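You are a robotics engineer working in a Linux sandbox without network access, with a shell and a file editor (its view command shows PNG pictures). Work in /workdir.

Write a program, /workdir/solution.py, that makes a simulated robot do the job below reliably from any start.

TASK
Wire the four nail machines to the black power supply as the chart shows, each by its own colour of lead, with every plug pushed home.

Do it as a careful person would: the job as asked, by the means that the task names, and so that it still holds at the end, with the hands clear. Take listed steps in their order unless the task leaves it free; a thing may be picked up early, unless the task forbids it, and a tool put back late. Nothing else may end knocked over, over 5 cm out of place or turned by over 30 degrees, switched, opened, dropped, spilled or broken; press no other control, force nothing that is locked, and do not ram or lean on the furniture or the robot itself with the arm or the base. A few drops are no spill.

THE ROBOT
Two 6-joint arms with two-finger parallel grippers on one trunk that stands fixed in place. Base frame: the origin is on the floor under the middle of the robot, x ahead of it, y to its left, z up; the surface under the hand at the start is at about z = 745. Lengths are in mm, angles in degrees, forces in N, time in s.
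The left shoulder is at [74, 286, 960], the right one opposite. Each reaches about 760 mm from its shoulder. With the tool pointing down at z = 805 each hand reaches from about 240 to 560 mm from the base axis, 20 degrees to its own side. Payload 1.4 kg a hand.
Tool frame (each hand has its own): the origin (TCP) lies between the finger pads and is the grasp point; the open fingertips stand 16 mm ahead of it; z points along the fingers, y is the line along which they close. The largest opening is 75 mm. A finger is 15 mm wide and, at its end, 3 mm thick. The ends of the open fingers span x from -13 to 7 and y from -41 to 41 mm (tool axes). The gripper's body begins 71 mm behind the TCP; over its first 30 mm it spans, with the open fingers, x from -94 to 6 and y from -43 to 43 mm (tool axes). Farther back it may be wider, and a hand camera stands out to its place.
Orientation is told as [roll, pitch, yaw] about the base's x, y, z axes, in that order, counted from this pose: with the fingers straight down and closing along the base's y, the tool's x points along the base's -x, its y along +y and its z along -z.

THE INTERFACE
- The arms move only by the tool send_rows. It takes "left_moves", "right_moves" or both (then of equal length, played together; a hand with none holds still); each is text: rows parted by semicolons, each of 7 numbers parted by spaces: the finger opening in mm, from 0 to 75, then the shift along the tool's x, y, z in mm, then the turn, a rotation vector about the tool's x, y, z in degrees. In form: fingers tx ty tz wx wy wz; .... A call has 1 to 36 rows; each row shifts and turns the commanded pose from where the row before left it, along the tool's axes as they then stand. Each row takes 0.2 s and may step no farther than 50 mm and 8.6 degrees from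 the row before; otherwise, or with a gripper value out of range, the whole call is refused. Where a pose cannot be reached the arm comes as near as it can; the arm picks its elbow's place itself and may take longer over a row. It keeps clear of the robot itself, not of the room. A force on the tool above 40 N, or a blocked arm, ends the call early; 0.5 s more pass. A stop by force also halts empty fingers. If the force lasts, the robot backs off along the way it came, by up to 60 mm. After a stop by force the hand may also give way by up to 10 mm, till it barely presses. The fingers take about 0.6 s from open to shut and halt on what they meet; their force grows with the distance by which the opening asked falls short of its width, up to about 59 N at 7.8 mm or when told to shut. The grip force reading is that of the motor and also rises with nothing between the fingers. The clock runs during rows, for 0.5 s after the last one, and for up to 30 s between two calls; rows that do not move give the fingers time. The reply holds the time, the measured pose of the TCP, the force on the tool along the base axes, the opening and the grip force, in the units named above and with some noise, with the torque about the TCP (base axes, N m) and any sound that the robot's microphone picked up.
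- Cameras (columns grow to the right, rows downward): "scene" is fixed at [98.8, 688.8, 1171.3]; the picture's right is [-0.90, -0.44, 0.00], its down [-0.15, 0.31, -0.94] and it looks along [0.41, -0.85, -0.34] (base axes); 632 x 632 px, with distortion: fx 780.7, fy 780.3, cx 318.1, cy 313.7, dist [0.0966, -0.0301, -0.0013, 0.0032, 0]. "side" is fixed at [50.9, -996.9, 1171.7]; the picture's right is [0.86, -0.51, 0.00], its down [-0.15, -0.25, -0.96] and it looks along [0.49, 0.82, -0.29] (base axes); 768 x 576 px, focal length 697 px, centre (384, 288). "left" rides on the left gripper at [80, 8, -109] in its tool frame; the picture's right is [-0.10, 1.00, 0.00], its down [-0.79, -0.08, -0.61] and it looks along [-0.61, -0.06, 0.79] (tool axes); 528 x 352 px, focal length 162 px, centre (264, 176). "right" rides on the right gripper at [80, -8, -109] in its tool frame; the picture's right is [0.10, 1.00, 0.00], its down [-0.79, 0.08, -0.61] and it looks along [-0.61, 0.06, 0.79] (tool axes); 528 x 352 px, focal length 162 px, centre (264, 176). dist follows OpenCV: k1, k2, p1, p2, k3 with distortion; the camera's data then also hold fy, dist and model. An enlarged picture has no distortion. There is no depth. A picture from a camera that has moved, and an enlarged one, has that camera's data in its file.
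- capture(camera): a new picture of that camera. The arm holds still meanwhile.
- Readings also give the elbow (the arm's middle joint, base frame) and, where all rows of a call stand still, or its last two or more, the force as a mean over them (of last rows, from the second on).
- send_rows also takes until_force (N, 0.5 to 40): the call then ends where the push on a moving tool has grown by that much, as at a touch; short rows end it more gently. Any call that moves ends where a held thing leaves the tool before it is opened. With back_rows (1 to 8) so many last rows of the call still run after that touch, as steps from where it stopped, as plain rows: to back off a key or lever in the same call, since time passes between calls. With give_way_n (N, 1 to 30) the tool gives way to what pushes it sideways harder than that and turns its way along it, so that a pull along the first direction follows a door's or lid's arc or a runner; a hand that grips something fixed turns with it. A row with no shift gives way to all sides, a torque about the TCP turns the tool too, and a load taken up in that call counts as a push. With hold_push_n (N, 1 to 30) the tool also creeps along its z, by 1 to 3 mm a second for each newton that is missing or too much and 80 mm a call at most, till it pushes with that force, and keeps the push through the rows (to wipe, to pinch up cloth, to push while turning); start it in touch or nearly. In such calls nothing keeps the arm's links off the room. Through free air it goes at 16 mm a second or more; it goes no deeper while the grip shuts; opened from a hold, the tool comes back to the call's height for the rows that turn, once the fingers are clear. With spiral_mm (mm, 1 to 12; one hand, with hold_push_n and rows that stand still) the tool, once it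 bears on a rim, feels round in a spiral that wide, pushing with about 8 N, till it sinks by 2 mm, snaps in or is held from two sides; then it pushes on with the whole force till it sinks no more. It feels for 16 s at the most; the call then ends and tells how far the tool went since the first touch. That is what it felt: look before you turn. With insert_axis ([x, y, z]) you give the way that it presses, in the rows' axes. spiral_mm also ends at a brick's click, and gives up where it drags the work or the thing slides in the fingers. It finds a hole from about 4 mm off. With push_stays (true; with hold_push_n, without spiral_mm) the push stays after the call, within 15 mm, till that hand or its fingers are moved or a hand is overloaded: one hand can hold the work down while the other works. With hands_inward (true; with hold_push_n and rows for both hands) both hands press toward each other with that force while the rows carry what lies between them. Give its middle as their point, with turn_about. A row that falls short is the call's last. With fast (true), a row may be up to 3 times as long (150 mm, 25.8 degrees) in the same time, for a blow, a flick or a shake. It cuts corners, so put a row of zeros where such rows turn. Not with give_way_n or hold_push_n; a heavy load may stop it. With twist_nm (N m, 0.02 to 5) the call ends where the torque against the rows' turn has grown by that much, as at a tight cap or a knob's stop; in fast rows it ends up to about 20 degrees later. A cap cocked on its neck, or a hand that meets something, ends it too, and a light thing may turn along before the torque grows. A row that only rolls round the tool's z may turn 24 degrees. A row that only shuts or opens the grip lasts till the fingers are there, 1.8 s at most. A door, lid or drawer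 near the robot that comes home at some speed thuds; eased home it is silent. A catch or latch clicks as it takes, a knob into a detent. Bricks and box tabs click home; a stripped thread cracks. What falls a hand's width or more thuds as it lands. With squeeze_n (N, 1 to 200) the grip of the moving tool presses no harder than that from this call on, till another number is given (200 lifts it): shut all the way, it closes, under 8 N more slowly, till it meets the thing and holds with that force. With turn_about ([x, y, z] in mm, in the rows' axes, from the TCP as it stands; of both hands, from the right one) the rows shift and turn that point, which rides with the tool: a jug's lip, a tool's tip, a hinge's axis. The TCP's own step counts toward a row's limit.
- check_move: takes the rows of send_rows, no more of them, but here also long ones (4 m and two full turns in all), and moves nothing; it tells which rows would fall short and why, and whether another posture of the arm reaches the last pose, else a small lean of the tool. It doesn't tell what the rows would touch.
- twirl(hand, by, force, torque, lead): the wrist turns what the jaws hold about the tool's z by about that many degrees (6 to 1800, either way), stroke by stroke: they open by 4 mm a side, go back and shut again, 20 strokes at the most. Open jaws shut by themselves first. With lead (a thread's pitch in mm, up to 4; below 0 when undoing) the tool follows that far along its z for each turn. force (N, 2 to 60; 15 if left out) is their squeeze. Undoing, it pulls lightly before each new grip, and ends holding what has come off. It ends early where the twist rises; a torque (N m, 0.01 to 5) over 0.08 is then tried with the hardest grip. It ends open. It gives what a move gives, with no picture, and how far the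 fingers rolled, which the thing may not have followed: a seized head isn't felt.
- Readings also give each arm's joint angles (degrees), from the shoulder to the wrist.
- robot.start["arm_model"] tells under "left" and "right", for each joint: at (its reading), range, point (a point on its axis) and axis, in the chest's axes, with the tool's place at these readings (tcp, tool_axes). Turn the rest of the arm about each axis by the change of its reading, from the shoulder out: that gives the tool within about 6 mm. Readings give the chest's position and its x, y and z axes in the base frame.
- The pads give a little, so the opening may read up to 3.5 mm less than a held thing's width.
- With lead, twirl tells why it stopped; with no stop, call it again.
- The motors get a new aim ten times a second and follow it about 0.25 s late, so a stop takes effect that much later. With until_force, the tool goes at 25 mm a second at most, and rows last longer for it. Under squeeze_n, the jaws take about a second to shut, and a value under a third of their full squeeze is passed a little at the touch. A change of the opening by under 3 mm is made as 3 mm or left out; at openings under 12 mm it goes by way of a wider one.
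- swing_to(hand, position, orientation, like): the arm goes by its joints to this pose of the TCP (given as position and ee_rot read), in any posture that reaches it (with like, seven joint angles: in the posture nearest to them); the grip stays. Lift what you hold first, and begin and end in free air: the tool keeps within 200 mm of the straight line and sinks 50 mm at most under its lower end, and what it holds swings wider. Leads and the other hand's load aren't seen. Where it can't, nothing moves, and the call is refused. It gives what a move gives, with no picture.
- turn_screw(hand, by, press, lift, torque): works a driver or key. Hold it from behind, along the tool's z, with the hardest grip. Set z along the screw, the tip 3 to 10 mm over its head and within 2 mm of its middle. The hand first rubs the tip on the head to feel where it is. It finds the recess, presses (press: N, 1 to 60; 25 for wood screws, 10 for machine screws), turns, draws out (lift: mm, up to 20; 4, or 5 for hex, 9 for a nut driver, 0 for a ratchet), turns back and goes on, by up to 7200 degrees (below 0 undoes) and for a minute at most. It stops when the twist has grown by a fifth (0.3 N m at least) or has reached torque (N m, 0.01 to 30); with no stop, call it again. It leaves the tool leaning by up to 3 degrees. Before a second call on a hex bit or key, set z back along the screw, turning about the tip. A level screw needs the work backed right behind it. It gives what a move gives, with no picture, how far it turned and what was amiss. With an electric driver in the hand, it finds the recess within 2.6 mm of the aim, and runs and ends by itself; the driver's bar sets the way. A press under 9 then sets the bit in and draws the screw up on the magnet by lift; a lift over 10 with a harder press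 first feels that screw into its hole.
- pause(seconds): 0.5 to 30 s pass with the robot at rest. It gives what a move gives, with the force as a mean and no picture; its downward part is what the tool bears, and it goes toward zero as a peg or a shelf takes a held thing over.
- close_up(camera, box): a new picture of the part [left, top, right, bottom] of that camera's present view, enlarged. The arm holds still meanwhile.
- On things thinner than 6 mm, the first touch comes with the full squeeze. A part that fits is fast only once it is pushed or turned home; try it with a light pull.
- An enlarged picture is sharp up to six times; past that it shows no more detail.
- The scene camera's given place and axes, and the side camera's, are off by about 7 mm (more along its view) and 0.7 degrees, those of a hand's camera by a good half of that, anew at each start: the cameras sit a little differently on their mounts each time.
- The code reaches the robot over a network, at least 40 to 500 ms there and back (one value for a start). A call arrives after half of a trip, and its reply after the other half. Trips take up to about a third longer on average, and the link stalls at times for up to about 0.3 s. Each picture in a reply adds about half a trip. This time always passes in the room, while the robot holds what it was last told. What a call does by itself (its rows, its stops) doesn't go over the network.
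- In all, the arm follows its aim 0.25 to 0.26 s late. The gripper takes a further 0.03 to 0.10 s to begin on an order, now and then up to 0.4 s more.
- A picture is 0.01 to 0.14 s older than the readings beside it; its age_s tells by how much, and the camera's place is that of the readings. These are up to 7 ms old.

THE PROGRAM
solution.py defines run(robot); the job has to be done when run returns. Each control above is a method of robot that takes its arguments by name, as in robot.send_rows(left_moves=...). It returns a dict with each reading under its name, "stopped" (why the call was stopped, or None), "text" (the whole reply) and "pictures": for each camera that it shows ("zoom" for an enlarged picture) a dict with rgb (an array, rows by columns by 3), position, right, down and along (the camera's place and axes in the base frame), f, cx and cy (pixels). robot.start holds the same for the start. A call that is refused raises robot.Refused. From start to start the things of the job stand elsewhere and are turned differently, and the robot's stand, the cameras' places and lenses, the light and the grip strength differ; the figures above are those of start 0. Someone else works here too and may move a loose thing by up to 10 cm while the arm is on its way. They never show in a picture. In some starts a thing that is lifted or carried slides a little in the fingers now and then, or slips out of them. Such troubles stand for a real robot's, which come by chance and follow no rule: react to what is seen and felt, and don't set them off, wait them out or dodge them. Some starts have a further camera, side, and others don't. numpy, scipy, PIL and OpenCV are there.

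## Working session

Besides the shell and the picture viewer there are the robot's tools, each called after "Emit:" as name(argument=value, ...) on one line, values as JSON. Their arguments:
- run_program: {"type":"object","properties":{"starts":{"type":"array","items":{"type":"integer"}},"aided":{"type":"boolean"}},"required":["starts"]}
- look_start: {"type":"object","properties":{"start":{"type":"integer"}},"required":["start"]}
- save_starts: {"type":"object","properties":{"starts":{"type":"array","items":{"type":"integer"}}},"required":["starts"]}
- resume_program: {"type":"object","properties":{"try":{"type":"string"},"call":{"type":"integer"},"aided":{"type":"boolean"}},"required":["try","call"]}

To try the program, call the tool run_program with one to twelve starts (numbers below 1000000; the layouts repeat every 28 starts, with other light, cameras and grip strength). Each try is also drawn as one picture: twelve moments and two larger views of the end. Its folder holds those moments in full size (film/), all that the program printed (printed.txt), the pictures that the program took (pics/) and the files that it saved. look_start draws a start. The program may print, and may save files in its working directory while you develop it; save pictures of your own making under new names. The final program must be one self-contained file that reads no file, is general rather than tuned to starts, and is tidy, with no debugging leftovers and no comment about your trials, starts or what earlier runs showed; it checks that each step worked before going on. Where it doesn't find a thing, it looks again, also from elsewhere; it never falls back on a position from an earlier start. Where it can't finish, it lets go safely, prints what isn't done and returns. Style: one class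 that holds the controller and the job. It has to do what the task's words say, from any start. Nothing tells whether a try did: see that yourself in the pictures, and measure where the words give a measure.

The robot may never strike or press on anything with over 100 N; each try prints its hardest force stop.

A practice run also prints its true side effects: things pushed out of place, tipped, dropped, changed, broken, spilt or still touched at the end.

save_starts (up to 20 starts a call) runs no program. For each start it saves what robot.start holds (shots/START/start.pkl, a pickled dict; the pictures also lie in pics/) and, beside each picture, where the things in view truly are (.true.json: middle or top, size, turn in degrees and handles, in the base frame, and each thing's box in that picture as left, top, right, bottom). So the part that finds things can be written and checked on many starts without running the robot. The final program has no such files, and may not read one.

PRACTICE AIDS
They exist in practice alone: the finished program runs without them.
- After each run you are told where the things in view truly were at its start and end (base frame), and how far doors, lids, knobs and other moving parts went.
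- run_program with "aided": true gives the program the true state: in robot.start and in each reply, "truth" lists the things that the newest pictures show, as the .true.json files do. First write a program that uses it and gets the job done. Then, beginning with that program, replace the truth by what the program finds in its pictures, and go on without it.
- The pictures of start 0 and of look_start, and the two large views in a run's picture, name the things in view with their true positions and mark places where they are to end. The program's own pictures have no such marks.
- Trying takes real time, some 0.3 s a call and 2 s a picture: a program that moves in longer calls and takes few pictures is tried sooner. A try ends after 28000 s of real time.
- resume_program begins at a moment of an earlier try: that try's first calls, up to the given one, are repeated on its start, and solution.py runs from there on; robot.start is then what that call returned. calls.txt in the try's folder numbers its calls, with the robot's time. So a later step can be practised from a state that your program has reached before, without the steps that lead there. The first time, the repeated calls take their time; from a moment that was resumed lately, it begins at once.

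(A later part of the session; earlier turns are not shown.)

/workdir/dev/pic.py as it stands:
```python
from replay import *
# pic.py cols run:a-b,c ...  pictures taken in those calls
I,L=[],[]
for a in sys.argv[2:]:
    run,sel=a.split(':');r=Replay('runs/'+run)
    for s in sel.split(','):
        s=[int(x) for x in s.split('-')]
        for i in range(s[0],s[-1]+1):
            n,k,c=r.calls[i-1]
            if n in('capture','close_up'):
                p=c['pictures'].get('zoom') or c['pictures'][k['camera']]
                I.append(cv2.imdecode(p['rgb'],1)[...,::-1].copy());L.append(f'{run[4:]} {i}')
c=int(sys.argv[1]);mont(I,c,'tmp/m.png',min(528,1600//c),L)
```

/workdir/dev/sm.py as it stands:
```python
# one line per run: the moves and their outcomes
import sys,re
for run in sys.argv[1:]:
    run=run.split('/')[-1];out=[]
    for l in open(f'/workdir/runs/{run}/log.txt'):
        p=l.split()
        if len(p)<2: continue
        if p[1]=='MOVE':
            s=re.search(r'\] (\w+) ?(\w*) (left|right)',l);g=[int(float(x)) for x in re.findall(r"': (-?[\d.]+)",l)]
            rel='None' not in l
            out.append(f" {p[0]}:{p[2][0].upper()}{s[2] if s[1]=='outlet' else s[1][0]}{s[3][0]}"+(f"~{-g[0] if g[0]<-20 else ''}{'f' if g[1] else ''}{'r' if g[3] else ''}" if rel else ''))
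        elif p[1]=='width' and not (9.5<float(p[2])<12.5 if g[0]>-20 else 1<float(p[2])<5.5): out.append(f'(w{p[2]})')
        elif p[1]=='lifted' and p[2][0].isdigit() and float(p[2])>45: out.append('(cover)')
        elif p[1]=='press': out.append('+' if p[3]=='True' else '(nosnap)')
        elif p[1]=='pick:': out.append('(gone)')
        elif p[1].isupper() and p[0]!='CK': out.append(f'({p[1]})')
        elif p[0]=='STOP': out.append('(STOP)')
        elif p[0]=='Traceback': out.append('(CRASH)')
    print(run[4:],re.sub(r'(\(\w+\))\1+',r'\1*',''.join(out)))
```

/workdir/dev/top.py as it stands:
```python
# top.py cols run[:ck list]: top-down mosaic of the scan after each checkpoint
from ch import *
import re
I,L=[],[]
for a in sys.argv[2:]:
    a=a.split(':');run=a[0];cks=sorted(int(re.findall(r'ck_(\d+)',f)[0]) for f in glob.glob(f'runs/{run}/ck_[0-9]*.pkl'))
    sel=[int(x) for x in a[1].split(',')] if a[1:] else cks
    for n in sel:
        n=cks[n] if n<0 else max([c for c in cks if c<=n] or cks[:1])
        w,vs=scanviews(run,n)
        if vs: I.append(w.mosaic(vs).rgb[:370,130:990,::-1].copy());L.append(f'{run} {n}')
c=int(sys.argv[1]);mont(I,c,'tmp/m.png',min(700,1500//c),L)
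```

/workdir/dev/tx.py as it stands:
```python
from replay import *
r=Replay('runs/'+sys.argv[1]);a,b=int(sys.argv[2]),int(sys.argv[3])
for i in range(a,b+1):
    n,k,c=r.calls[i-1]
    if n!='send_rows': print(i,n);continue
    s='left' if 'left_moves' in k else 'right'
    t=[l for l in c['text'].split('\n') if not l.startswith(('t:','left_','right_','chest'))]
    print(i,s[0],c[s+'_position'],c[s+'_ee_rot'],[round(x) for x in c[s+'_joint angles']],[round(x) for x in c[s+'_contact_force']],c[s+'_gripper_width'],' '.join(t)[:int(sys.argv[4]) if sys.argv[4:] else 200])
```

View /workdir/tmp/m.png

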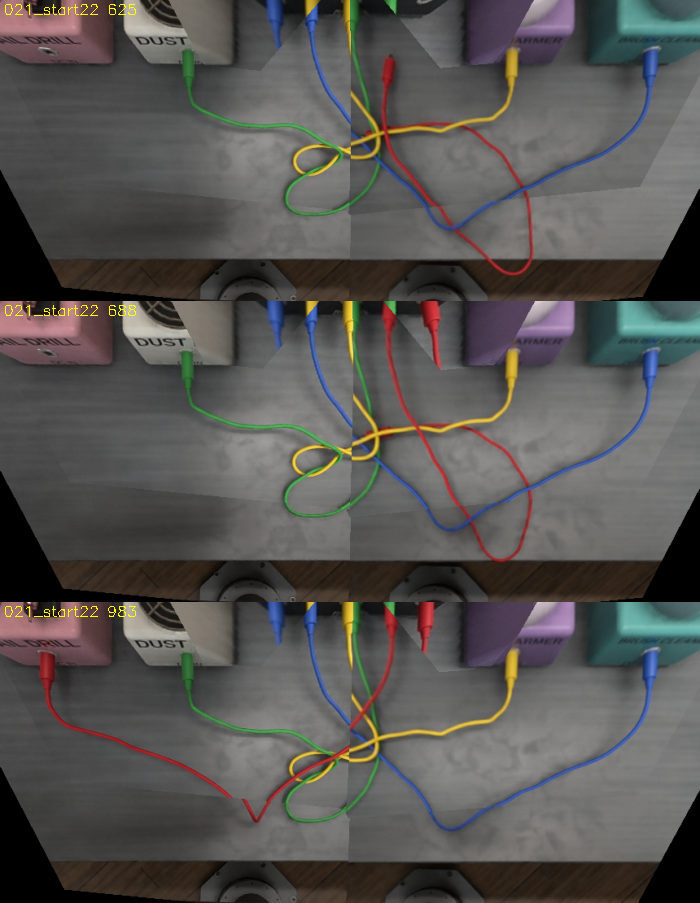

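```bash
cd /workdir && python3 dev/pic.py 3 021_start22:634-660,977-978; python3 dev/tx.py 021_start22 657 690 250
```

```text
657 close_up
658 l [470.2, -88.5, 796.2] [-1.4, -39.0, 2.7] [49, 58, 0, 66, 29, 118, 44] [-3, 3, 1] 11.2 left joints allow a turn about the tool's z of: [160.0, -70.0]
659 l [471.2, -87.1, 795.9] [-1.2, -39.0, 2.6] [49, 58, 0, 66, 29, 118, 44] [3, -5, 0] 11.2 left joints allow a turn about the tool's z of: [160.0, -70.0]
660 l [470.8, -85.0, 793.6] [-0.9, -38.9, 2.5] [48, 58, 0, 66, 29, 118, 44] [1, -1, 1] 11.2 left joints allow a turn about the tool's z of: [160.0, -70.0]
661 l [472.4, -83.2, 792.6] [-0.8, -38.8, 2.4] [48, 58, 0, 66, 29, 118, 43] [-2, 2, 0] 11.2 left joints allow a turn about the tool's z of: [160.0, -70.0]
662 l [473.6, -84.9, 792.6] [-1.0, -39.0, 2.5] [48, 58, 0, 66, 29, 118, 43] [-2, 1, 0] 11.2 left joints allow a turn about the tool's z of: [160.0, -70.0]
663 l [476.5, -85.7, 793.3] [-1.1, -39.1, 2.6] [48, 58, 0, 65, 29, 118, 43] [-1, 1, 0] 11.2 left joints allow a turn about the tool's z of: [160.0, -70.0]
664 l [478.5, -86.0, 792.3] [-1.1, -39.1, 2.6] [48, 59, 0, 64, 29, 118, 43] [-9, 10, 1] 11.2 left joints allow a turn about the tool's z of: [160.0, -70.0]
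665 l [479.9, -85.0, 793.0] [-1.1, -39.2, 2.7] [48, 59, 0, 64, 29, 118, 43] [-1, 0, 0] 11.2 left joints allow a turn about the tool's z of: [160.0, -70.0]
666 l [481.0, -84.5, 794.0] [-1.1, -39.2, 2.7] [48, 59, 0, 64, 29, 118, 43] [-2, 2, 1] 11.2 left joints allow a turn about the tool's z of: [160.0, -70.0]
667 l [485.2, -83.1, 794.8] [-1.3, -39.5, 3.4] [47, 59, 0, 63, 29, 118, 43] [-12, 11, 0] 11.2 left joints allow a turn about the tool's z of: [160.0, -70.0]
668 l [488.1, -82.8, 795.2] [-1.6, -39.7, 3.8] [47, 59, 0, 63, 29, 119, 43] [-12, 6, 1] 11.2 left joints allow a turn about the tool's z of: [160.0, -70.0]
669 l [490.5, -82.7, 796.0] [-1.5, -39.9, 4.2] [47, 60, 0, 61, 30, 119, 43] [-3, -11, -1] 11.2 left joints allow a turn about the tool's z of: [160.0, -70.0]
670 l [493.9, -82.2, 795.6] [-1.7, -40.5, 4.6] [47, 60, 0, 61, 29, 119, 43] [-15, -1, 0] 11.2 left joints allow a turn about the tool's z of: [160.0, -70.0]
671 l [496.0, -81.7, 795.7] [-1.4, -40.6, 4.6] [47, 60, 0, 60, 30, 120, 43] [-12, -9, 0] 11.2 left joints allow a turn about the tool's z of: [160.0, -70.0]
672 l [496.5, -81.5, 795.5] [-1.1, -40.6, 4.6] [47, 61, 0, 60, 30, 120, 43] [-23, 2, 1] 11.2 left joints allow a turn about the tool's z of: [160.0, -70.0]
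673 l [497.3, -80.9, 796.2] [-1.1, -40.6, 4.7] [47, 61, 0, 60, 30, 120, 43] [-24, 0, 0] 11.2 left joints allow a turn about the tool's z of: [160.0, -70.0]
674 l [497.8, -80.9, 796.4] [-1.1, -40.6, 4.8] [47, 61, 0, 60, 30, 120, 43] [-25, 0, -1] 11.2 left joints allow a turn about the tool's z of: [160.0, -70.0]
675 l [489.4, -85.2, 793.8] [-1.1, -39.1, 2.7] [47, 61, 0, 60, 31, 118, 42] [-3, 1, 0] 11.2 left joints allow a turn about the tool's z of: [160.0, -70.0]
676 l [486.5, -87.6, 793.4] [-2.9, -40.2, 4.2] [48, 59, 0, 64, 27, 118, 43] [3, 0, 0] 11.2 left joints allow a turn about the tool's z of: [160.0, -70.0]
677 l [489.0, -85.4, 793.4] [-1.6, -39.5, 3.3] [47, 60, 0, 61, 30, 118, 42] [-4, 4, 0] 11.2 left joints allow a turn about the tool's z of: [160.0, -70.0]
678 l [490.3, -84.5, 794.2] [-1.1, -39.3, 3.2] [47, 61, 0, 60, 31, 118, 42] [-4, 1, -1] 11.2 left joints allow a turn about the tool's z of: [160.0, -70.0]
679 l [491.8, -83.6, 794.2] [-1.5, -39.9, 3.8] [47, 60, 0, 61, 30, 119, 43] [-13, 5, -2] 11.2 left joints allow a turn about the tool's z of: [160.0, -70.0]
680 l [493.4, -83.2, 794.9] [-1.7, -40.1, 4.4] [47, 60, 0, 61, 30, 119, 43] [-15, 2, 0] 11.2 left joints allow a turn about the tool's z of: [160.0, -70.0]
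681 l [495.0, -82.2, 795.3] [-1.6, -40.2, 4.6] [47, 60, 0, 60, 30, 119, 43] [-20, 4, 0] 11.2 left joints allow a turn about the tool's z of: [160.0, -70.0]
682 l [495.6, -81.9, 795.5] [-1.5, -40.2, 4.7] [47, 61, 0, 60, 30, 119, 43] [-24, 6, 2] 11.2 left joints allow a turn about the tool's z of: [160.0, -70.0]
683 l [496.6, -81.4, 796.4] [-1.7, -40.3, 5.0] [47, 61, 0, 60, 30, 119, 43] [-20, -1, -1] 11.2 left joints allow a turn about the tool's z of: [160.0, -70.0]
684 l [497.6, -81.4, 796.8] [-1.8, -40.5, 5.2] [46, 60, 0, 60, 30, 119, 43] [-14, -12, 1] 11.2 left joints allow a turn about the tool's z of: [160.0, -70.0]
685 l [497.9, -81.3, 796.8] [-1.6, -40.5, 5.2] [47, 61, 0, 60, 30, 120, 43] [-15, -11, -1] 11.2 left joints allow a turn about the tool's z of: [160.0, -70.0]
686 l [489.4, -85.1, 793.4] [-1.1, -39.2, 3.0] [47, 61, 0, 60, 31, 118, 42] [-2, 2, -1] 11.2 left joints allow a turn about the tool's z of: [160.0, -70.0]
687 l [490.2, -86.1, 794.8] [-0.9, -39.1, 2.8] [47, 61, 0, 59, 32, 118, 42] [-3, 1, 0] 22.2 left joints allow a turn about the tool's z of: [160.0, -70.0]
688 l [482.9, -82.3, 827.1] [-0.3, -38.7, 2.3] [47, 57, 0, 59, 36, 118, 42] [1, 0, -1] 22.2 left joints allow a turn about the tool's z of: [160.0, -70.0]
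689 l [403.5, 124.9, 896.5] [-0.5, 1.0, 2.4] [24, 37, 0, 75, 69, 89, 26] [2, -1, -3] 22.2 left joints allow a turn about the tool's z of: [150.0, -90.0]
690 close_up
```

View /workdir/tmp/m.png

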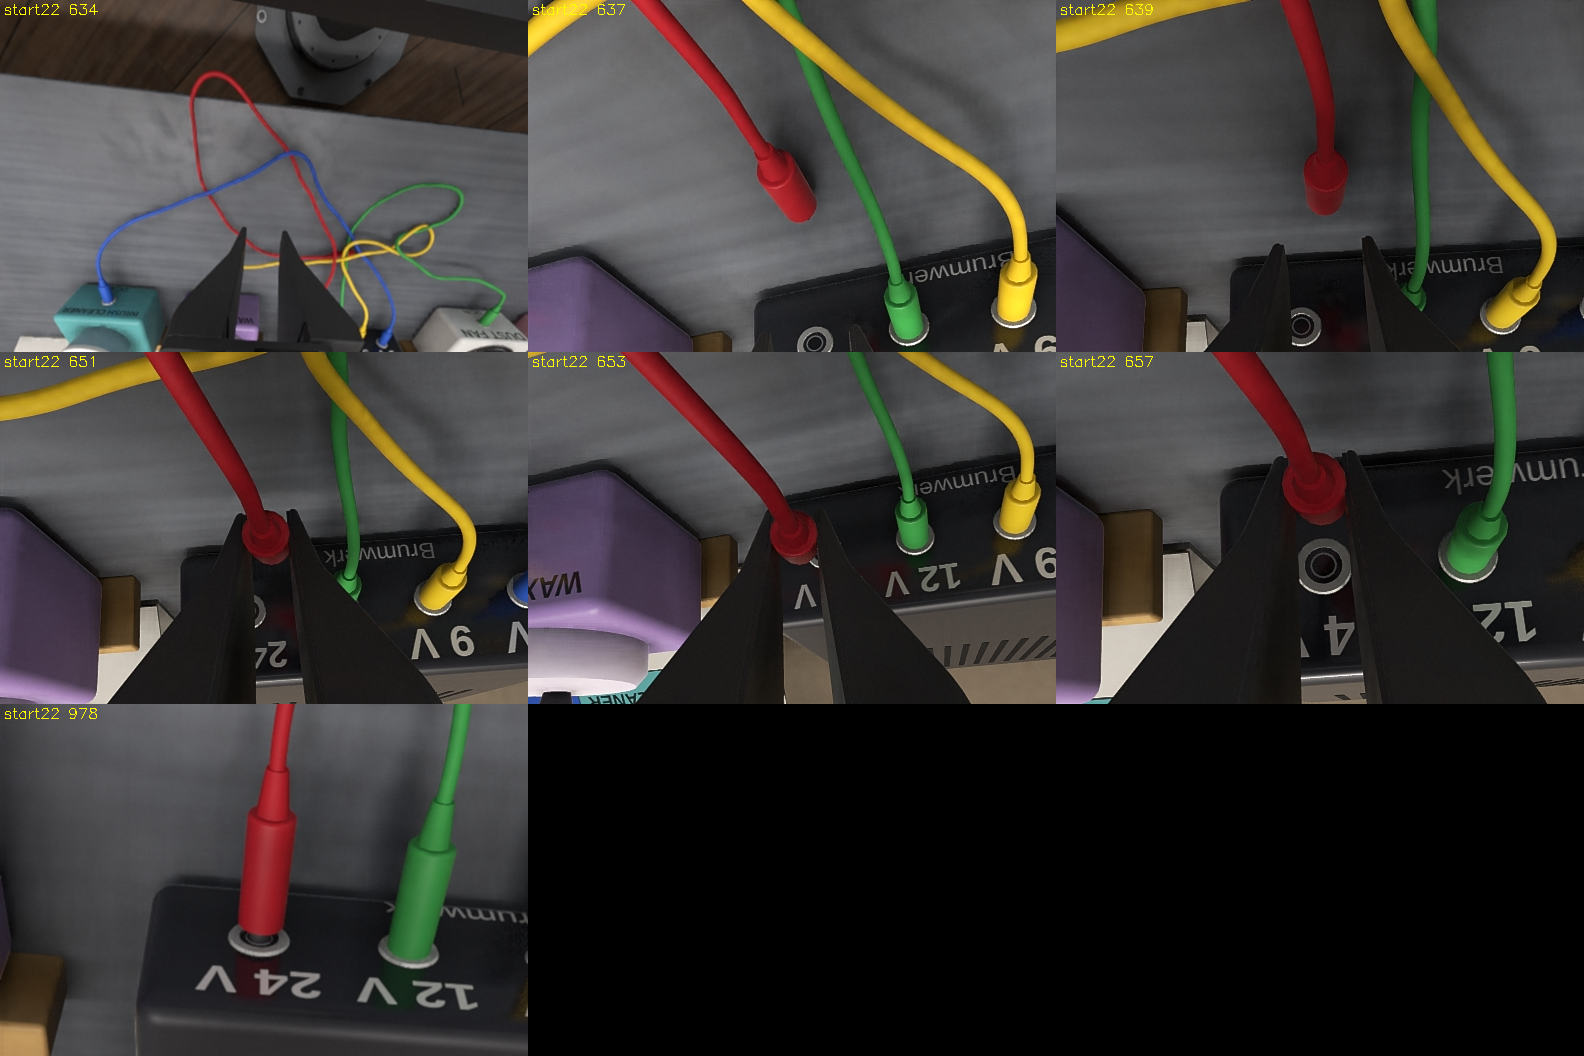

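```bash
cd /workdir && for r in runs/017_* runs/021_*; do echo -n "$(basename $r): "; grep -h " press " $r/log.txt | awk '{printf "%s%s ", $3, ($4=="True"?"":"!")}'; echo; done; python3 dev/top.py 2 021_start19:93,441,475,505,541,595,642,709,827,867
```

```text
017_start1: 14 16 11 11 14 14 14 14 
017_start10: 11 14 11 16 11 16 16 14 
017_start11: 14 14 14 11 14 11 14 11 
017_start12: 18 14 16 14 14 14 14 14 
017_start4: 14 14 14 14 14 11 14 14 
017_start5: 11 14 11 14 11 11 
017_start6: 16 11 16 11 16 11 14 
017_start7: 11 14 11 14 11 14 14 14 
017_start8: 14 16 14 14 14 11 14 14 
017_start9: 14 11 20! 14 16 14 14 
021_start13: 20! 14 11 11 14 14 14 11 14 
021_start14: 14 14 14 14 11 14 14 11 
021_start15: 16 16 14 14 11 11 11 14 
021_start16: 16 16 14 11 14 14 11 14 
021_start17: 11 14 14 14 11 14 18 14 
021_start18: 16 11 11 14 16 11 16 
021_start19: 14 14 11 16 11 11 16 14 
021_start20: 18 14 11 14 11 11 16 11 
021_start21: 14 11 16 16 11 14 14 14 
021_start22: 14 14 11 11 11 16 21.5! 21.5! 14 
021_start23: 14 11 16 16 16 14 11 11 
021_start24: 14 11 11 14 16 16 14 14 
```

View /workdir/tmp/m.png

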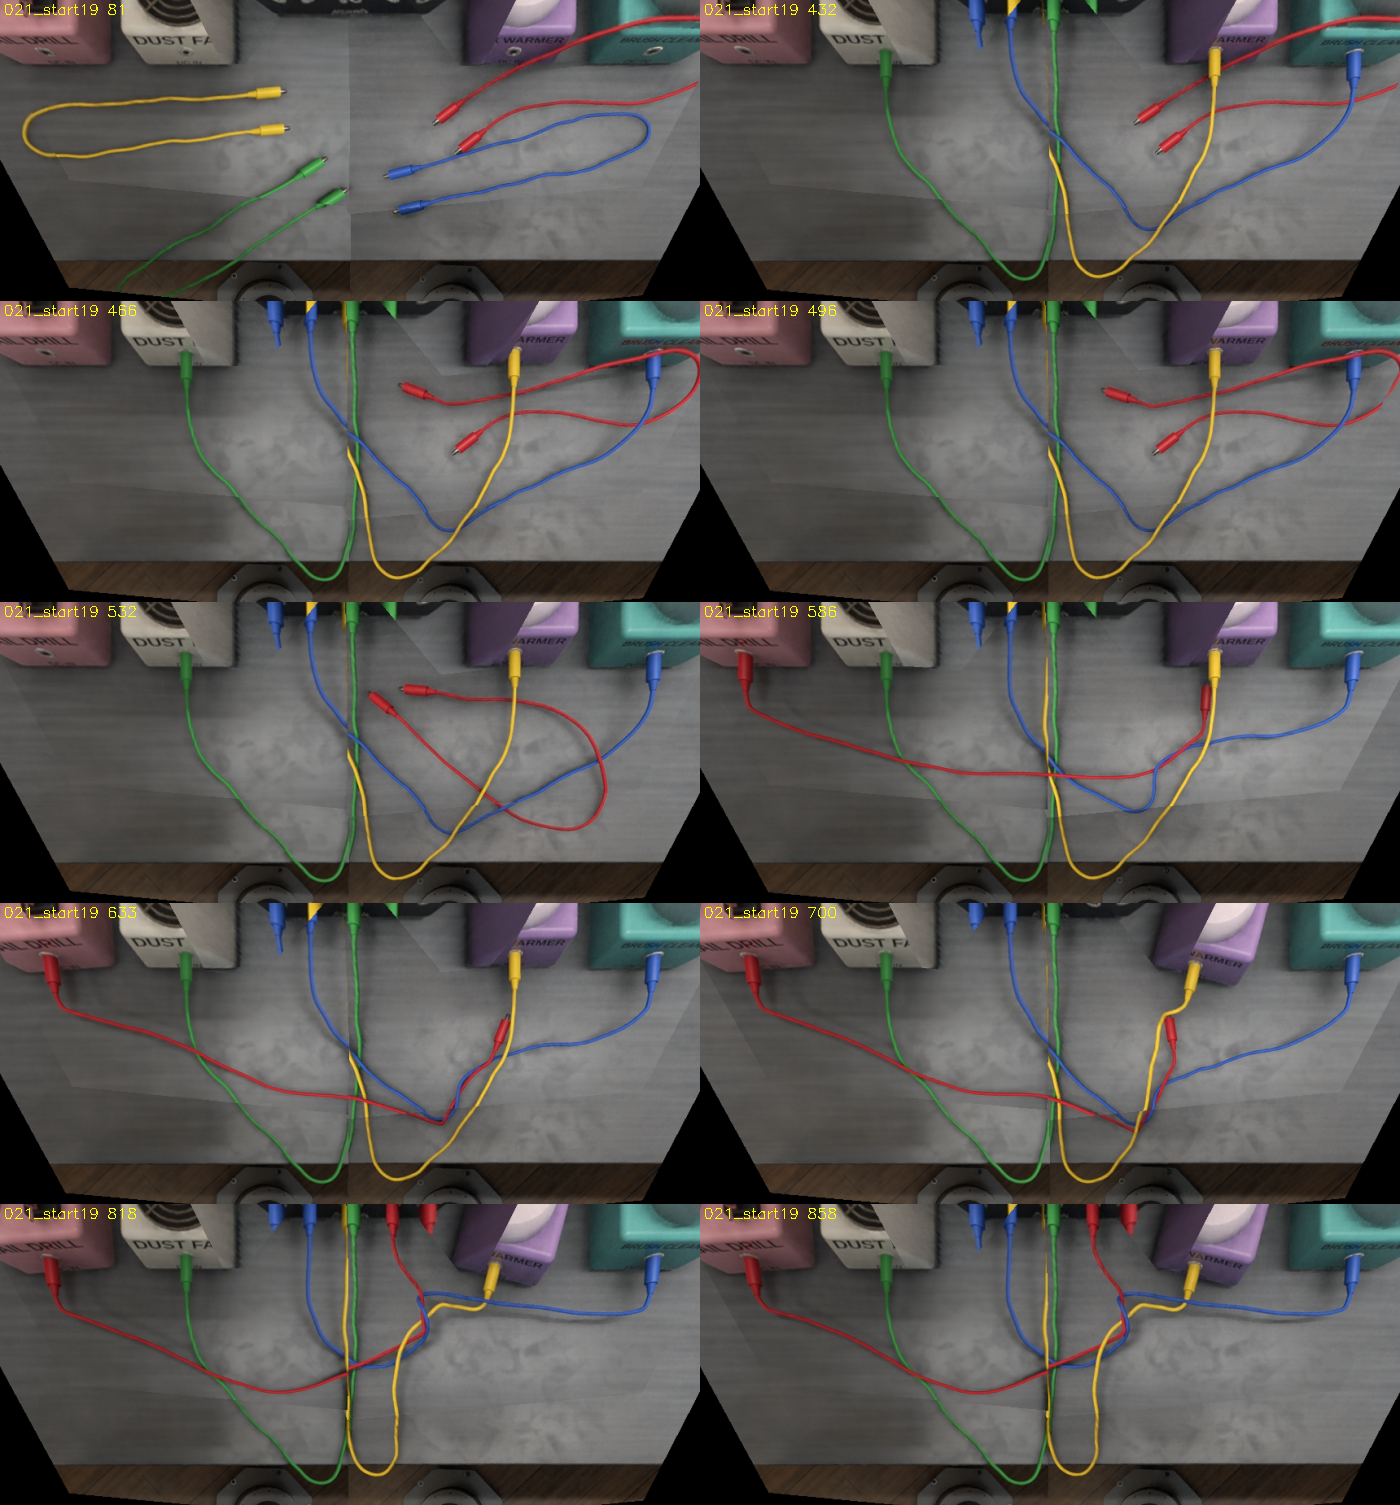

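```bash
cd /workdir && awk '$1>=595 && $1<=945' runs/021_start19/log.txt | cut -c1-200
```

```text
595 seen red 425.0 -139.0 -1 0.91 13:1.0 50:1.0 65:1.0 80:0.6c 100:0.6c 120:1.0c 145:0.0
595 MOVE red [ 425. -139.    5.] outlet 4 left {'hold': -145, 'flip': 0, 'tilt': 5, 'roll': 0} 17.0 (array([428., -77.,   6.]), 2)
598 pick cable 0.5 0.81
611   width 2.7 [-0.04 -1.88  0.49] [ -1.35   8.07 -11.06]
620   lifted 7.75
642 seen red 385.0 -140.0 -20 0.9 13:1.0 50:0.7 65:0.3c 80:1.0c 100:1.0c 120:1.0c 145:0.9
642 MOVE red [ 385. -140.    5.] outlet 4 left {'hold': -13.0, 'flip': 0, 'tilt': 35.0, 'roll': 0} 18.4 None
647 pick [ 387.15 -139.31    4.92] -18.0 -0.04 [1.   0.99]
654   width 10.9 [1.25 0.6  1.14] [-0.5   0.57 -6.87]
659   lifted 26.25
661   STRAIN [13.21 14.71  6.47]
664   STRAIN [10.94 15.39  5.14]
673   review outlet 4 [-2. -0.  0.] [0. 0. 0.] [0.]
675   review outlet 4 [-2. -0.  0.] [0. 0. 0.] [0.]
700   AGAIN outlet 4 [ 0.    0.39 -0.11] 0.3781188320046249
709 seen red 387.0 -95.0 11 0.96 13:0.2 50:0.0 65:0.3c 80:1.0c 100:1.0c 120:1.0c
709 MOVE red [387. -95.   4.] outlet 4 left {'hold': -13.0, 'flip': 0, 'tilt': 35.0, 'roll': 0} 12.9 None
713 pick [387.75 -95.4    4.91] 10.0 -0.15 [1. 1.]
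722   width 11.3 [1.38 0.07 1.05] [-0.25  5.79 -9.43]
727   lifted 0.0
734   inspect [-8.71  0.53 19.68] [-0.71  0.    0.71] [0.85] [(0.7, array([-0.02,  0.38,  0.13]))]
751   touch [-8.    0.03 -0.9 ] [ 6.84  2.97 -2.28]
756   press 14 True [1.  2.3 3.7 5.4 9.6] [1.92 1.75 0.32] 21.0
760   review nail drill [-4.9  -4.06 -0.  ] [-0.01  0.09 -0.01] [0.31]
762   review nail drill [-2.08 -0.39  0.  ] [ 0.   -0.01  0.01] [0.03]
778   AGAIN nail drill [ 60.74 -31.71  14.93] 3.4904642565592354
780   review dust fan [-1.68  0.37 -0.07] [-0.    0.01 -0.02] [0.99]
782   review outlet 1 [-1.04  1.06 -0.12] [-0.   -0.   -0.07] [1.]
784   review outlet 2 [-1.63  0.64  0.04] [-0.    0.   -0.03] [1.]
786   review outlet 3 [-0.8   0.1  -0.04] [-0.   -0.01 -0.1 ] [1.]
788   review outlet 4 [-0.83  0.71  0.01] [-0.    0.   -0.09] [1.]
791   review wax warmer [-2. -0.  0.] [0. 0. 0.] [0.]
793   review wax warmer [-2. -0.  0.] [0. 0. 0.] [0.]
816   NOTAGAIN wax warmer
818   review brush cleaner [-2.54  1.1  -0.06] [ 0.   -0.05 -0.01] [0.95]
827 seen red 456.0 418.0 7 0.96 13:0.0 50:0.0 65:0.0 80:0.0 100:0.0 120:0.0 145:0.0
827 MOVE red [456. 418.   7.] nail drill left {'hold': -13.0, 'flip': 0, 'tilt': 35.0, 'roll': 0} 12.6 None
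829 pick: not there [0.]
838 seen red 439.0 418.0 8 0.93 13:0.0 50:0.0 65:0.0 80:0.0 100:0.0 120:0.0 145:0.0
838 MOVE red [439. 418.   7.] nail drill left {'hold': -50, 'flip': 0, 'tilt': 5, 'roll': 0} 16.6 (array([451., 353.,   6.]), 2)
841 pick cable 0.0 0.0
850 seen red 438.0 418.0 9 0.92 13:0.0 50:0.0 65:0.0 80:0.0 100:0.0 120:0.0 145:0.0
850 MOVE red [438. 418.   7.] nail drill left {'hold': -65, 'flip': 0, 'tilt': 5, 'roll': 0} 17.6 (array([369., 441.,   6.]), 2)
853 pick cable -12.0 0.73
856   width 13.7 [-8.14  1.61 24.07] [11.06 -2.08 -9.66]
867 seen red 439.0 418.0 12 0.91 13:0.0 50:0.0 65:0.0 80:0.0 100:0.0 120:0.0 145:0.0
867 MOVE red [439. 418.   7.] nail drill left {'hold': -13.0, 'flip': 0, 'tilt': 35.0, 'roll': 0} 18.1 None
870 pick: not there [0.]
879 seen red 456.0 419.0 10 0.93 13:0.0 50:0.0 65:0.0 80:0.0 100:0.0 120:0.0 145:0.0
879 MOVE red [456. 419.   6.] nail drill left {'hold': -80, 'flip': 0, 'tilt': 5, 'roll': 0} 18.9 (array([369., 441.,   6.]), 2)
882 pick cable -7.5 0.68
884   width 13.7 [-10.06   1.17  23.78] [10.19 -1.64 -9.38]
895 seen red 439.0 418.0 11 0.93 13:0.0 50:0.0 65:0.0 80:0.0 100:0.0 120:0.0 145:0.0
895 MOVE red [439. 418.   7.] nail drill left {'hold': -100, 'flip': 0, 'tilt': 5, 'roll': 0} 19.8 (array([382., 438.,   6.]), -13)
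898 pick cable -2.5 0.83
908   width 2.3 [ 0.7  -0.64 -0.37] [ 1.67  1.17 -8.33]
916   lifted 0.0
918   STRAIN [ 7.18 15.57 -3.27]
920   STRAIN [  9.71   0.79 -15.25]
933 seen red 468.0 487.0 -142 0.51 13:0.0 50:0.0 65:0.0 80:0.0
942 seen red 468.0 487.0 -142 0.51 13:0.0
942 seen red 399.0 364.0 53 0.0 65:0.0 80:0.0 100:0.0 120:0.0 145:0.7
942 MOVE red [399. 364.   3.] nail drill left {'hold': -65, 'flip': 0, 'tilt': 5, 'roll': 0} 21.2 (array([346., 353.,   6.]), 17)
944 pick cable 0.0 0.0
```

```bash
cd /workdir && python3 dev/sm.py 017_start1 017_start4 017_start5 017_start6 017_start7 017_start8 017_start9 017_start10 017_start11 017_start12; python3 dev/top.py 2 021_start18:93,248,434,485,618,710,799,844,966,1257
```

```text
start1  81:Bbl+ 133:B1l~f 165:B1l+ 213:R4l~ 246:R4l+ 294:Rnl~(w21.6) 318:Rnl(STRAIN)* 357:Rnl(w21.8) 382:Rnl 446:Rnl+ 501:Ywl+ 563:Y2l+ 614:Gdl+ 667:G3l~ 704:G3l+
start4  88:B1r+ 140:Bbr+ 190:R4r+ 244:Rnr~ 285:Rnl+ 343:Y2l+ 399:Ywl~ 436:Ywr+ 486:G3l+ 539:Gdl(w21.7) 568:Gdl(w21.7) 595:Gdl+
start5  91:B1r+ 150:Bbr+ 202:Rnr~f 242:R4l~f 275:R4r+ 323:Rnr~f 359:Rnl+ 410:Y2l+ 459:Ywl(STRAIN)* 508:Ywl+ 574:Gdl(STRAIN)* 613:Gdl(STRAIN)* 650:Gdl(STRAIN)* 692:Gdl(STRAIN)* 733:Gdl(STRAIN)* 775:Gdl(STRAIN)* 816:Gdl 839:Gdl 868:Gdl(STRAIN)* 907:Gdl(STRAIN)* 952:Gdl(STRAIN) 1001:Gdl(STRAIN) 1045:Gdl(w21.7) 1068:Gdl~
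start6  88:B1r+ 138:Bbr+ 192:R4r+ 240:Rnr~(w22.1) 265:Rnr~(w0.0) 296:Rnr~ 338:Rnl+ 389:Y2r~f 413:Ywr~f 455:Ywr+ 512:Y2r~f 548:Y2r(SHORT)*(w19.2) 567:Y2r(SHORT)* 611:Y2r(SHORT)*(w19.5) 633:Y2r~(SHORT) 660:Y2r~ 702:Y2l+ 748:Gdl+ 799:G3l 821:G3l(w22.1) 845:G3l(w22.1) 870:G3l~(w22.1) 902:G3r~f 926:G3l~(w22.4)
start7  88:B1r+ 151:Bbr+ 204:R4r+ 252:Rnr~ 286:Rnl+ 343:Y2l+ 397:Ywl~(w21.6) 422:Ywl~(w21.6) 450:Ywr~f(STRAIN) 483:Ywr(gone) 495:Ywl~ 535:Ywr+ 586:Gdl(STRAIN)* 625:Gdl+ 671:G3l+
start8  88:B1r+ 146:Bbl~f 178:Bbr+ 228:Rnr~f 266:R4l~f 299:Y2l+ 346:Ywr+ 399:Rnr~ 433:Rnl+ 481:R4l+ 528:Gdl(STRAIN) 558:G3l+ 612:Gdl(gone) 624:Gdl(gone) 636:Gdl~(w21.9) 664:Gdl(w21.8) 690:Gdl+
start9  88:Bbr+ 138:B1r+ 188:R4r(nosnap)+ 260:Rnr~ 293:Rnl+ 344:Ywl~ 378:Ywr+ 443:Gdl(STOP)(SHORT)+ 494:G3l(w22.0) 517:G3l(w22.0) 542:G3l(w19.0) 564:G3l~(w22.0) 583:G3r~f(w21.7) 609:G3l~(w22.0) 626:G3r~f(STRAIN)* 666:G3l(w19.0) 682:G3l(w22.0) 700:G3l(w22.0) 719:G3l(w22.0) 737:G3l~(w22.0) 755:G3l~(w19.0) 773:G3r~f(STRAIN) 811:G3l(w19.0) 827:G3l(w22.0)
start10  88:B1r+ 140:Bbr(w21.5) 166:Bbr(w21.5) 194:Bbr+ 251:R4r~ 291:R4r+ 339:Rnr~ 373:Rnl+ 427:Ywl+ 492:Y2l+ 552:Gdl+ 600:G3l+
start11  88:B1r~ 121:Bbr+ 171:B1r+ 221:R4r+ 271:Rnl+ 323:Ywl~ 356:Ywr+ 414:Y2l+ 474:Gdl+ 522:G3l+
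start12  91:B1r~f 125:Bbl~ 163:Bbr+ 220:B1r~f 252:B1r~f 290:B1r~f 322:B1l+ 375:R4r+ 427:Rnr~ 465:Rnl+ 517:Y2l+ 567:Ywr(STRAIN) 591:Ywr+ 646:Gdl+ 694:G3l+
```

View /workdir/tmp/m.png

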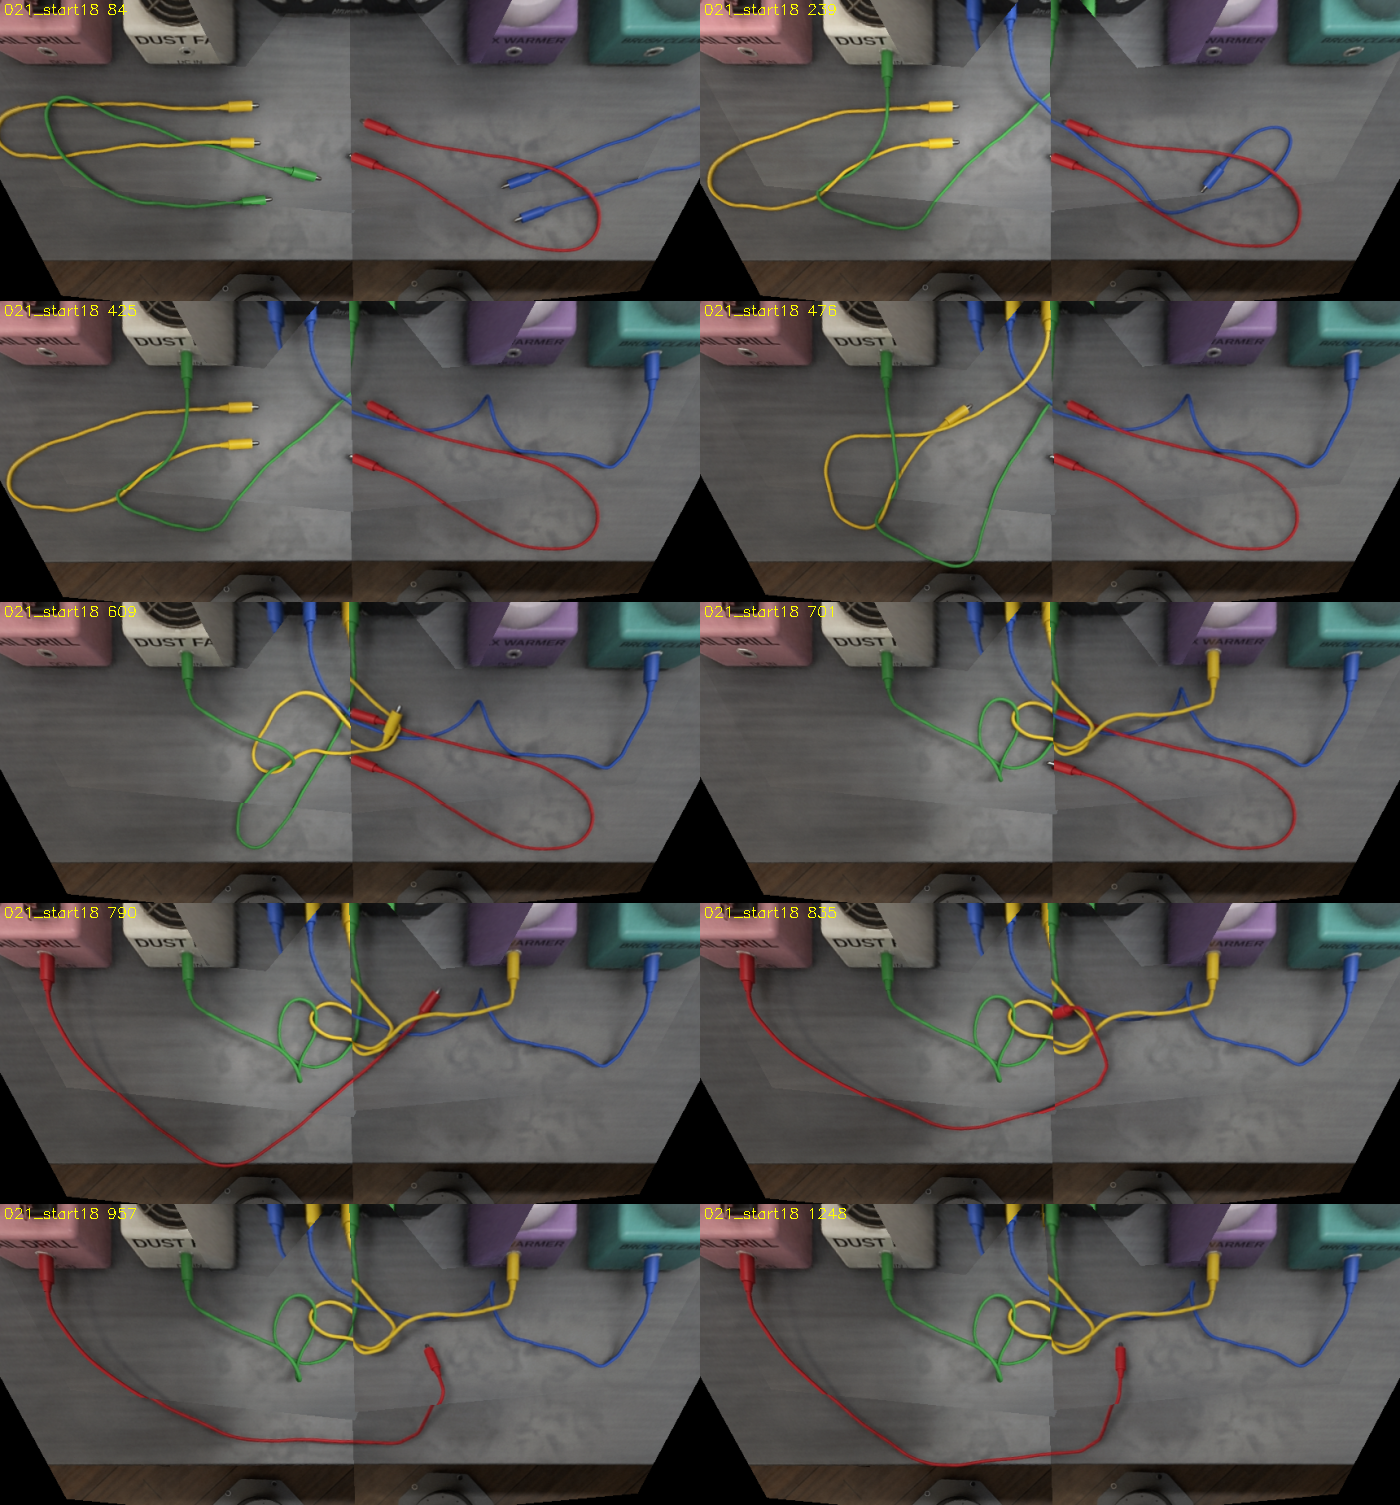

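```bash
cd /workdir && awk '$1>=799 && $1<=1160' runs/021_start18/log.txt | cut -c1-170 | sed "s/'hold': //; s/'flip': //; s/'tilt': //; s/'roll': //"
```

```text
799 seen red 437.0 -90.0 -33 0.87 13:0.3c 50:1.0 65:1.0 80:1.0 100:1.0 120:0.1 145:0.0
799 MOVE red [437. -90.   5.] outlet 4 left {-145, 0, 5, 0} 14.2 (array([486., -47.,   6.]), 3)
802 pick cable -0.5 0.83
814   width 2.0 [-0.09 -0.66 -0.05] [ 0.69  7.84 -5.54]
822   lifted 0.0
844 seen red 408.0 1.0 102 0.96 13:0.9c
844 MOVE red [408.   1.   6.] outlet 4 right {-13.0, 0, 35.0, 0} 25.6 None
846 pick: not there [0.36]
855 seen red 408.0 1.0 102 0.97 13:0.5c
855 MOVE red [408.   1.   6.] outlet 4 right {-13.0, 0, 35.0, 0} 27.4 None
858 pick: not there [0.4]
867 seen red 408.0 1.0 102 0.94 13:0.6c
867 MOVE red [408.   1.   6.] outlet 4 right {-13.0, 0, 5, 0} 31.4 (array([371., -91.,   6.]), 3)
870 pick: not there [0.46]
879 seen red 408.0 2.0 102 0.94 13:0.5c
879 MOVE red [408.   2.   6.] outlet 4 right {-13.0, 0, 25, 0} 33.2 (array([371., -91.,   6.]), 3)
882 pick: not there [0.35]
891 seen red 408.0 1.0 102 0.99 13:0.4c
891 MOVE red [408.   1.   6.] outlet 4 right {-13.0, 0, 8, -18} 36.0 (array([371., -91.,   6.]), 3)
894 pick: not there [0.47]
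903 seen red 408.0 1.0 102 0.93 13:0.7c
903 MOVE red [408.   1.   6.] outlet 4 right {-13.0, 0, 35.0, 0} 40.5 None
906 pick: not there [0.39]
915 seen red 408.0 1.0 102 0.93 13:0.5c
915 MOVE red [408.   1.   6.] outlet 4 left {-13.0, 180, 5, 0} 42.1 (array([371., -88.,   6.]), 18)
919 pick [408.03   5.81  11.68] 97.0 -0.15 [0.23 0.99]
928 seen red 409.0 -0.0 86 0.9 13:1.0c
928 MOVE red [409.  -0.   5.] outlet 4 left {-13.0, 180, 25, 0} 47.8 (array([369., -84.,   6.]), 33)
933 pick [408.99  -0.32   8.3 ] 78.0 -0.11 [0.86 0.93]
942   width 11.0 [ 2.21 -1.53  3.87] [-3.27  8.39 -8.9 ]
947   lifted 80.1875
966 seen red 372.0 -83.0 25 0.82 13:0.0 50:0.0 65:0.0 80:0.0 100:0.0 120:0.0 145:0.0
966 MOVE red [372. -83.   4.] outlet 4 left {-13.0, 0, 35.0, 0} 10.5 None
971 pick [372.81 -82.08   4.02] 27.0 -0.07 [0.36 0.48]
980 seen red 373.0 -83.0 24 0.89 13:0.0 50:0.0 65:0.0 80:0.0 100:0.0 120:0.0 145:0.0
980 MOVE red [373. -83.   4.] outlet 4 left {-13.0, 0, 35.0, 0} 14.8 None
985 pick [368.75 -82.68   5.86] 38.0 -0.01 [0.22 0.55]
994 seen red 373.0 -83.0 24 0.91 13:0.0 50:0.0 65:0.0 80:0.0 100:0.0 120:0.0 145:0.0
994 MOVE red [373. -83.   4.] outlet 4 left {-50, 0, 5, 0} 16.0 (array([357., -53.,   6.]), 3)
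997 pick cable 0.0 0.64
1008   width 5.2 [0.84 1.71 0.7 ] [ 1.04  6.24 -6.79]
1014   lifted 0.0
1032 seen red 344.0 -46.0 -51 0.99 13:0.0 50:0.0 65:0.0 80:0.0 100:0.0 120:0.0 145:0.0
1032 MOVE red [344. -46.   4.] outlet 4 left {-13.0, 0, 35.0, 0} 10.1 None
1037 pick [346.97 -48.01   4.49] -37.0 -0.02 [0.3  0.62]
1046 seen red 344.0 -46.0 -51 0.97 13:0.0 50:0.0
1046 MOVE red [344. -46.   4.] outlet 4 left {-13.0, 0, 35.0, 0} 14.6 None
1051 pick [346.05 -46.65   5.55] -36.0 -0.02 [0.29 0.65]
1060 seen red 345.0 -46.0 -51 0.93 13:0.0 50:0.0
1060 MOVE red [345. -46.   4.] outlet 4 left {-50, 0, 5, 0} 16.8 (array([371., -78.,   6.]), 3)
1063 pick cable -12.0 0.06
1072 seen red 345.0 -46.0 -51 0.97 13:0.0 50:0.0
1072 MOVE red [345. -46.   4.] outlet 4 left {-50, 0, 25, 0} 19.4 (array([371., -78.,   6.]), 3)
1075 pick cable 0.0 0.0
1084 seen red 344.0 -46.0 -51 0.99 13:0.0 50:0.0 65:0.0 80:0.0 100:0.0 120:0.0 145:0.0
1084 MOVE red [344. -46.   4.] outlet 4 left {-65, 0, 5, 0} 18.1 (array([371., -78.,   6.]), 3)
1087 pick cable 0.0 0.0
1096 seen red 344.0 -46.0 -51 0.97 13:0.0 50:0.0
1096 MOVE red [344. -46.   4.] outlet 4 left {-13.0, 0, 35.0, 0} 20.6 None
1101 pick [346.38 -47.48   4.85] -37.0 -0.03 [0.29 0.65]
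1110 seen red 345.0 -46.0 -51 0.95 13:0.0 50:0.0
1110 MOVE red [345. -46.   4.] outlet 4 left {-50, 0, 8, -18} 23.4 (array([371., -78.,   6.]), 3)
1113 pick cable 0.0 0.0
1122 seen red 344.0 -46.0 -51 0.96 13:0.0 50:0.0
1122 MOVE red [344. -46.   4.] outlet 4 left {-13.0, 0, 5, 0} 24.6 (array([371., -78.,   6.]), 3)
1127 pick [346.13 -48.18   5.73] -44.0 -0.02 [0.75 0.74]
1137   width 11.3 [ 0.02 -0.47  0.68] [ 0.58  7.59 -1.03]
1142   lifted 0.0
1159 seen red 372.0 -81.0 -1 0.86 13:0.0 50:0.0 65:0.0 80:0.0 100:0.0 120:0.0 145:0.0
1159 MOVE red [372. -81.   5.] outlet 4 left {-50, 0, 5, 0} 17.8 (array([ 385., -117.,    6.]), 3)
```

```bash
cd /workdir && python3 dev/pic.py 4 021_start18:846,858,917-919,967-971,997,1033-1037,1063,1193-1197 021_start22:360-362,412-414,777-779
```

```text
(no output)
```

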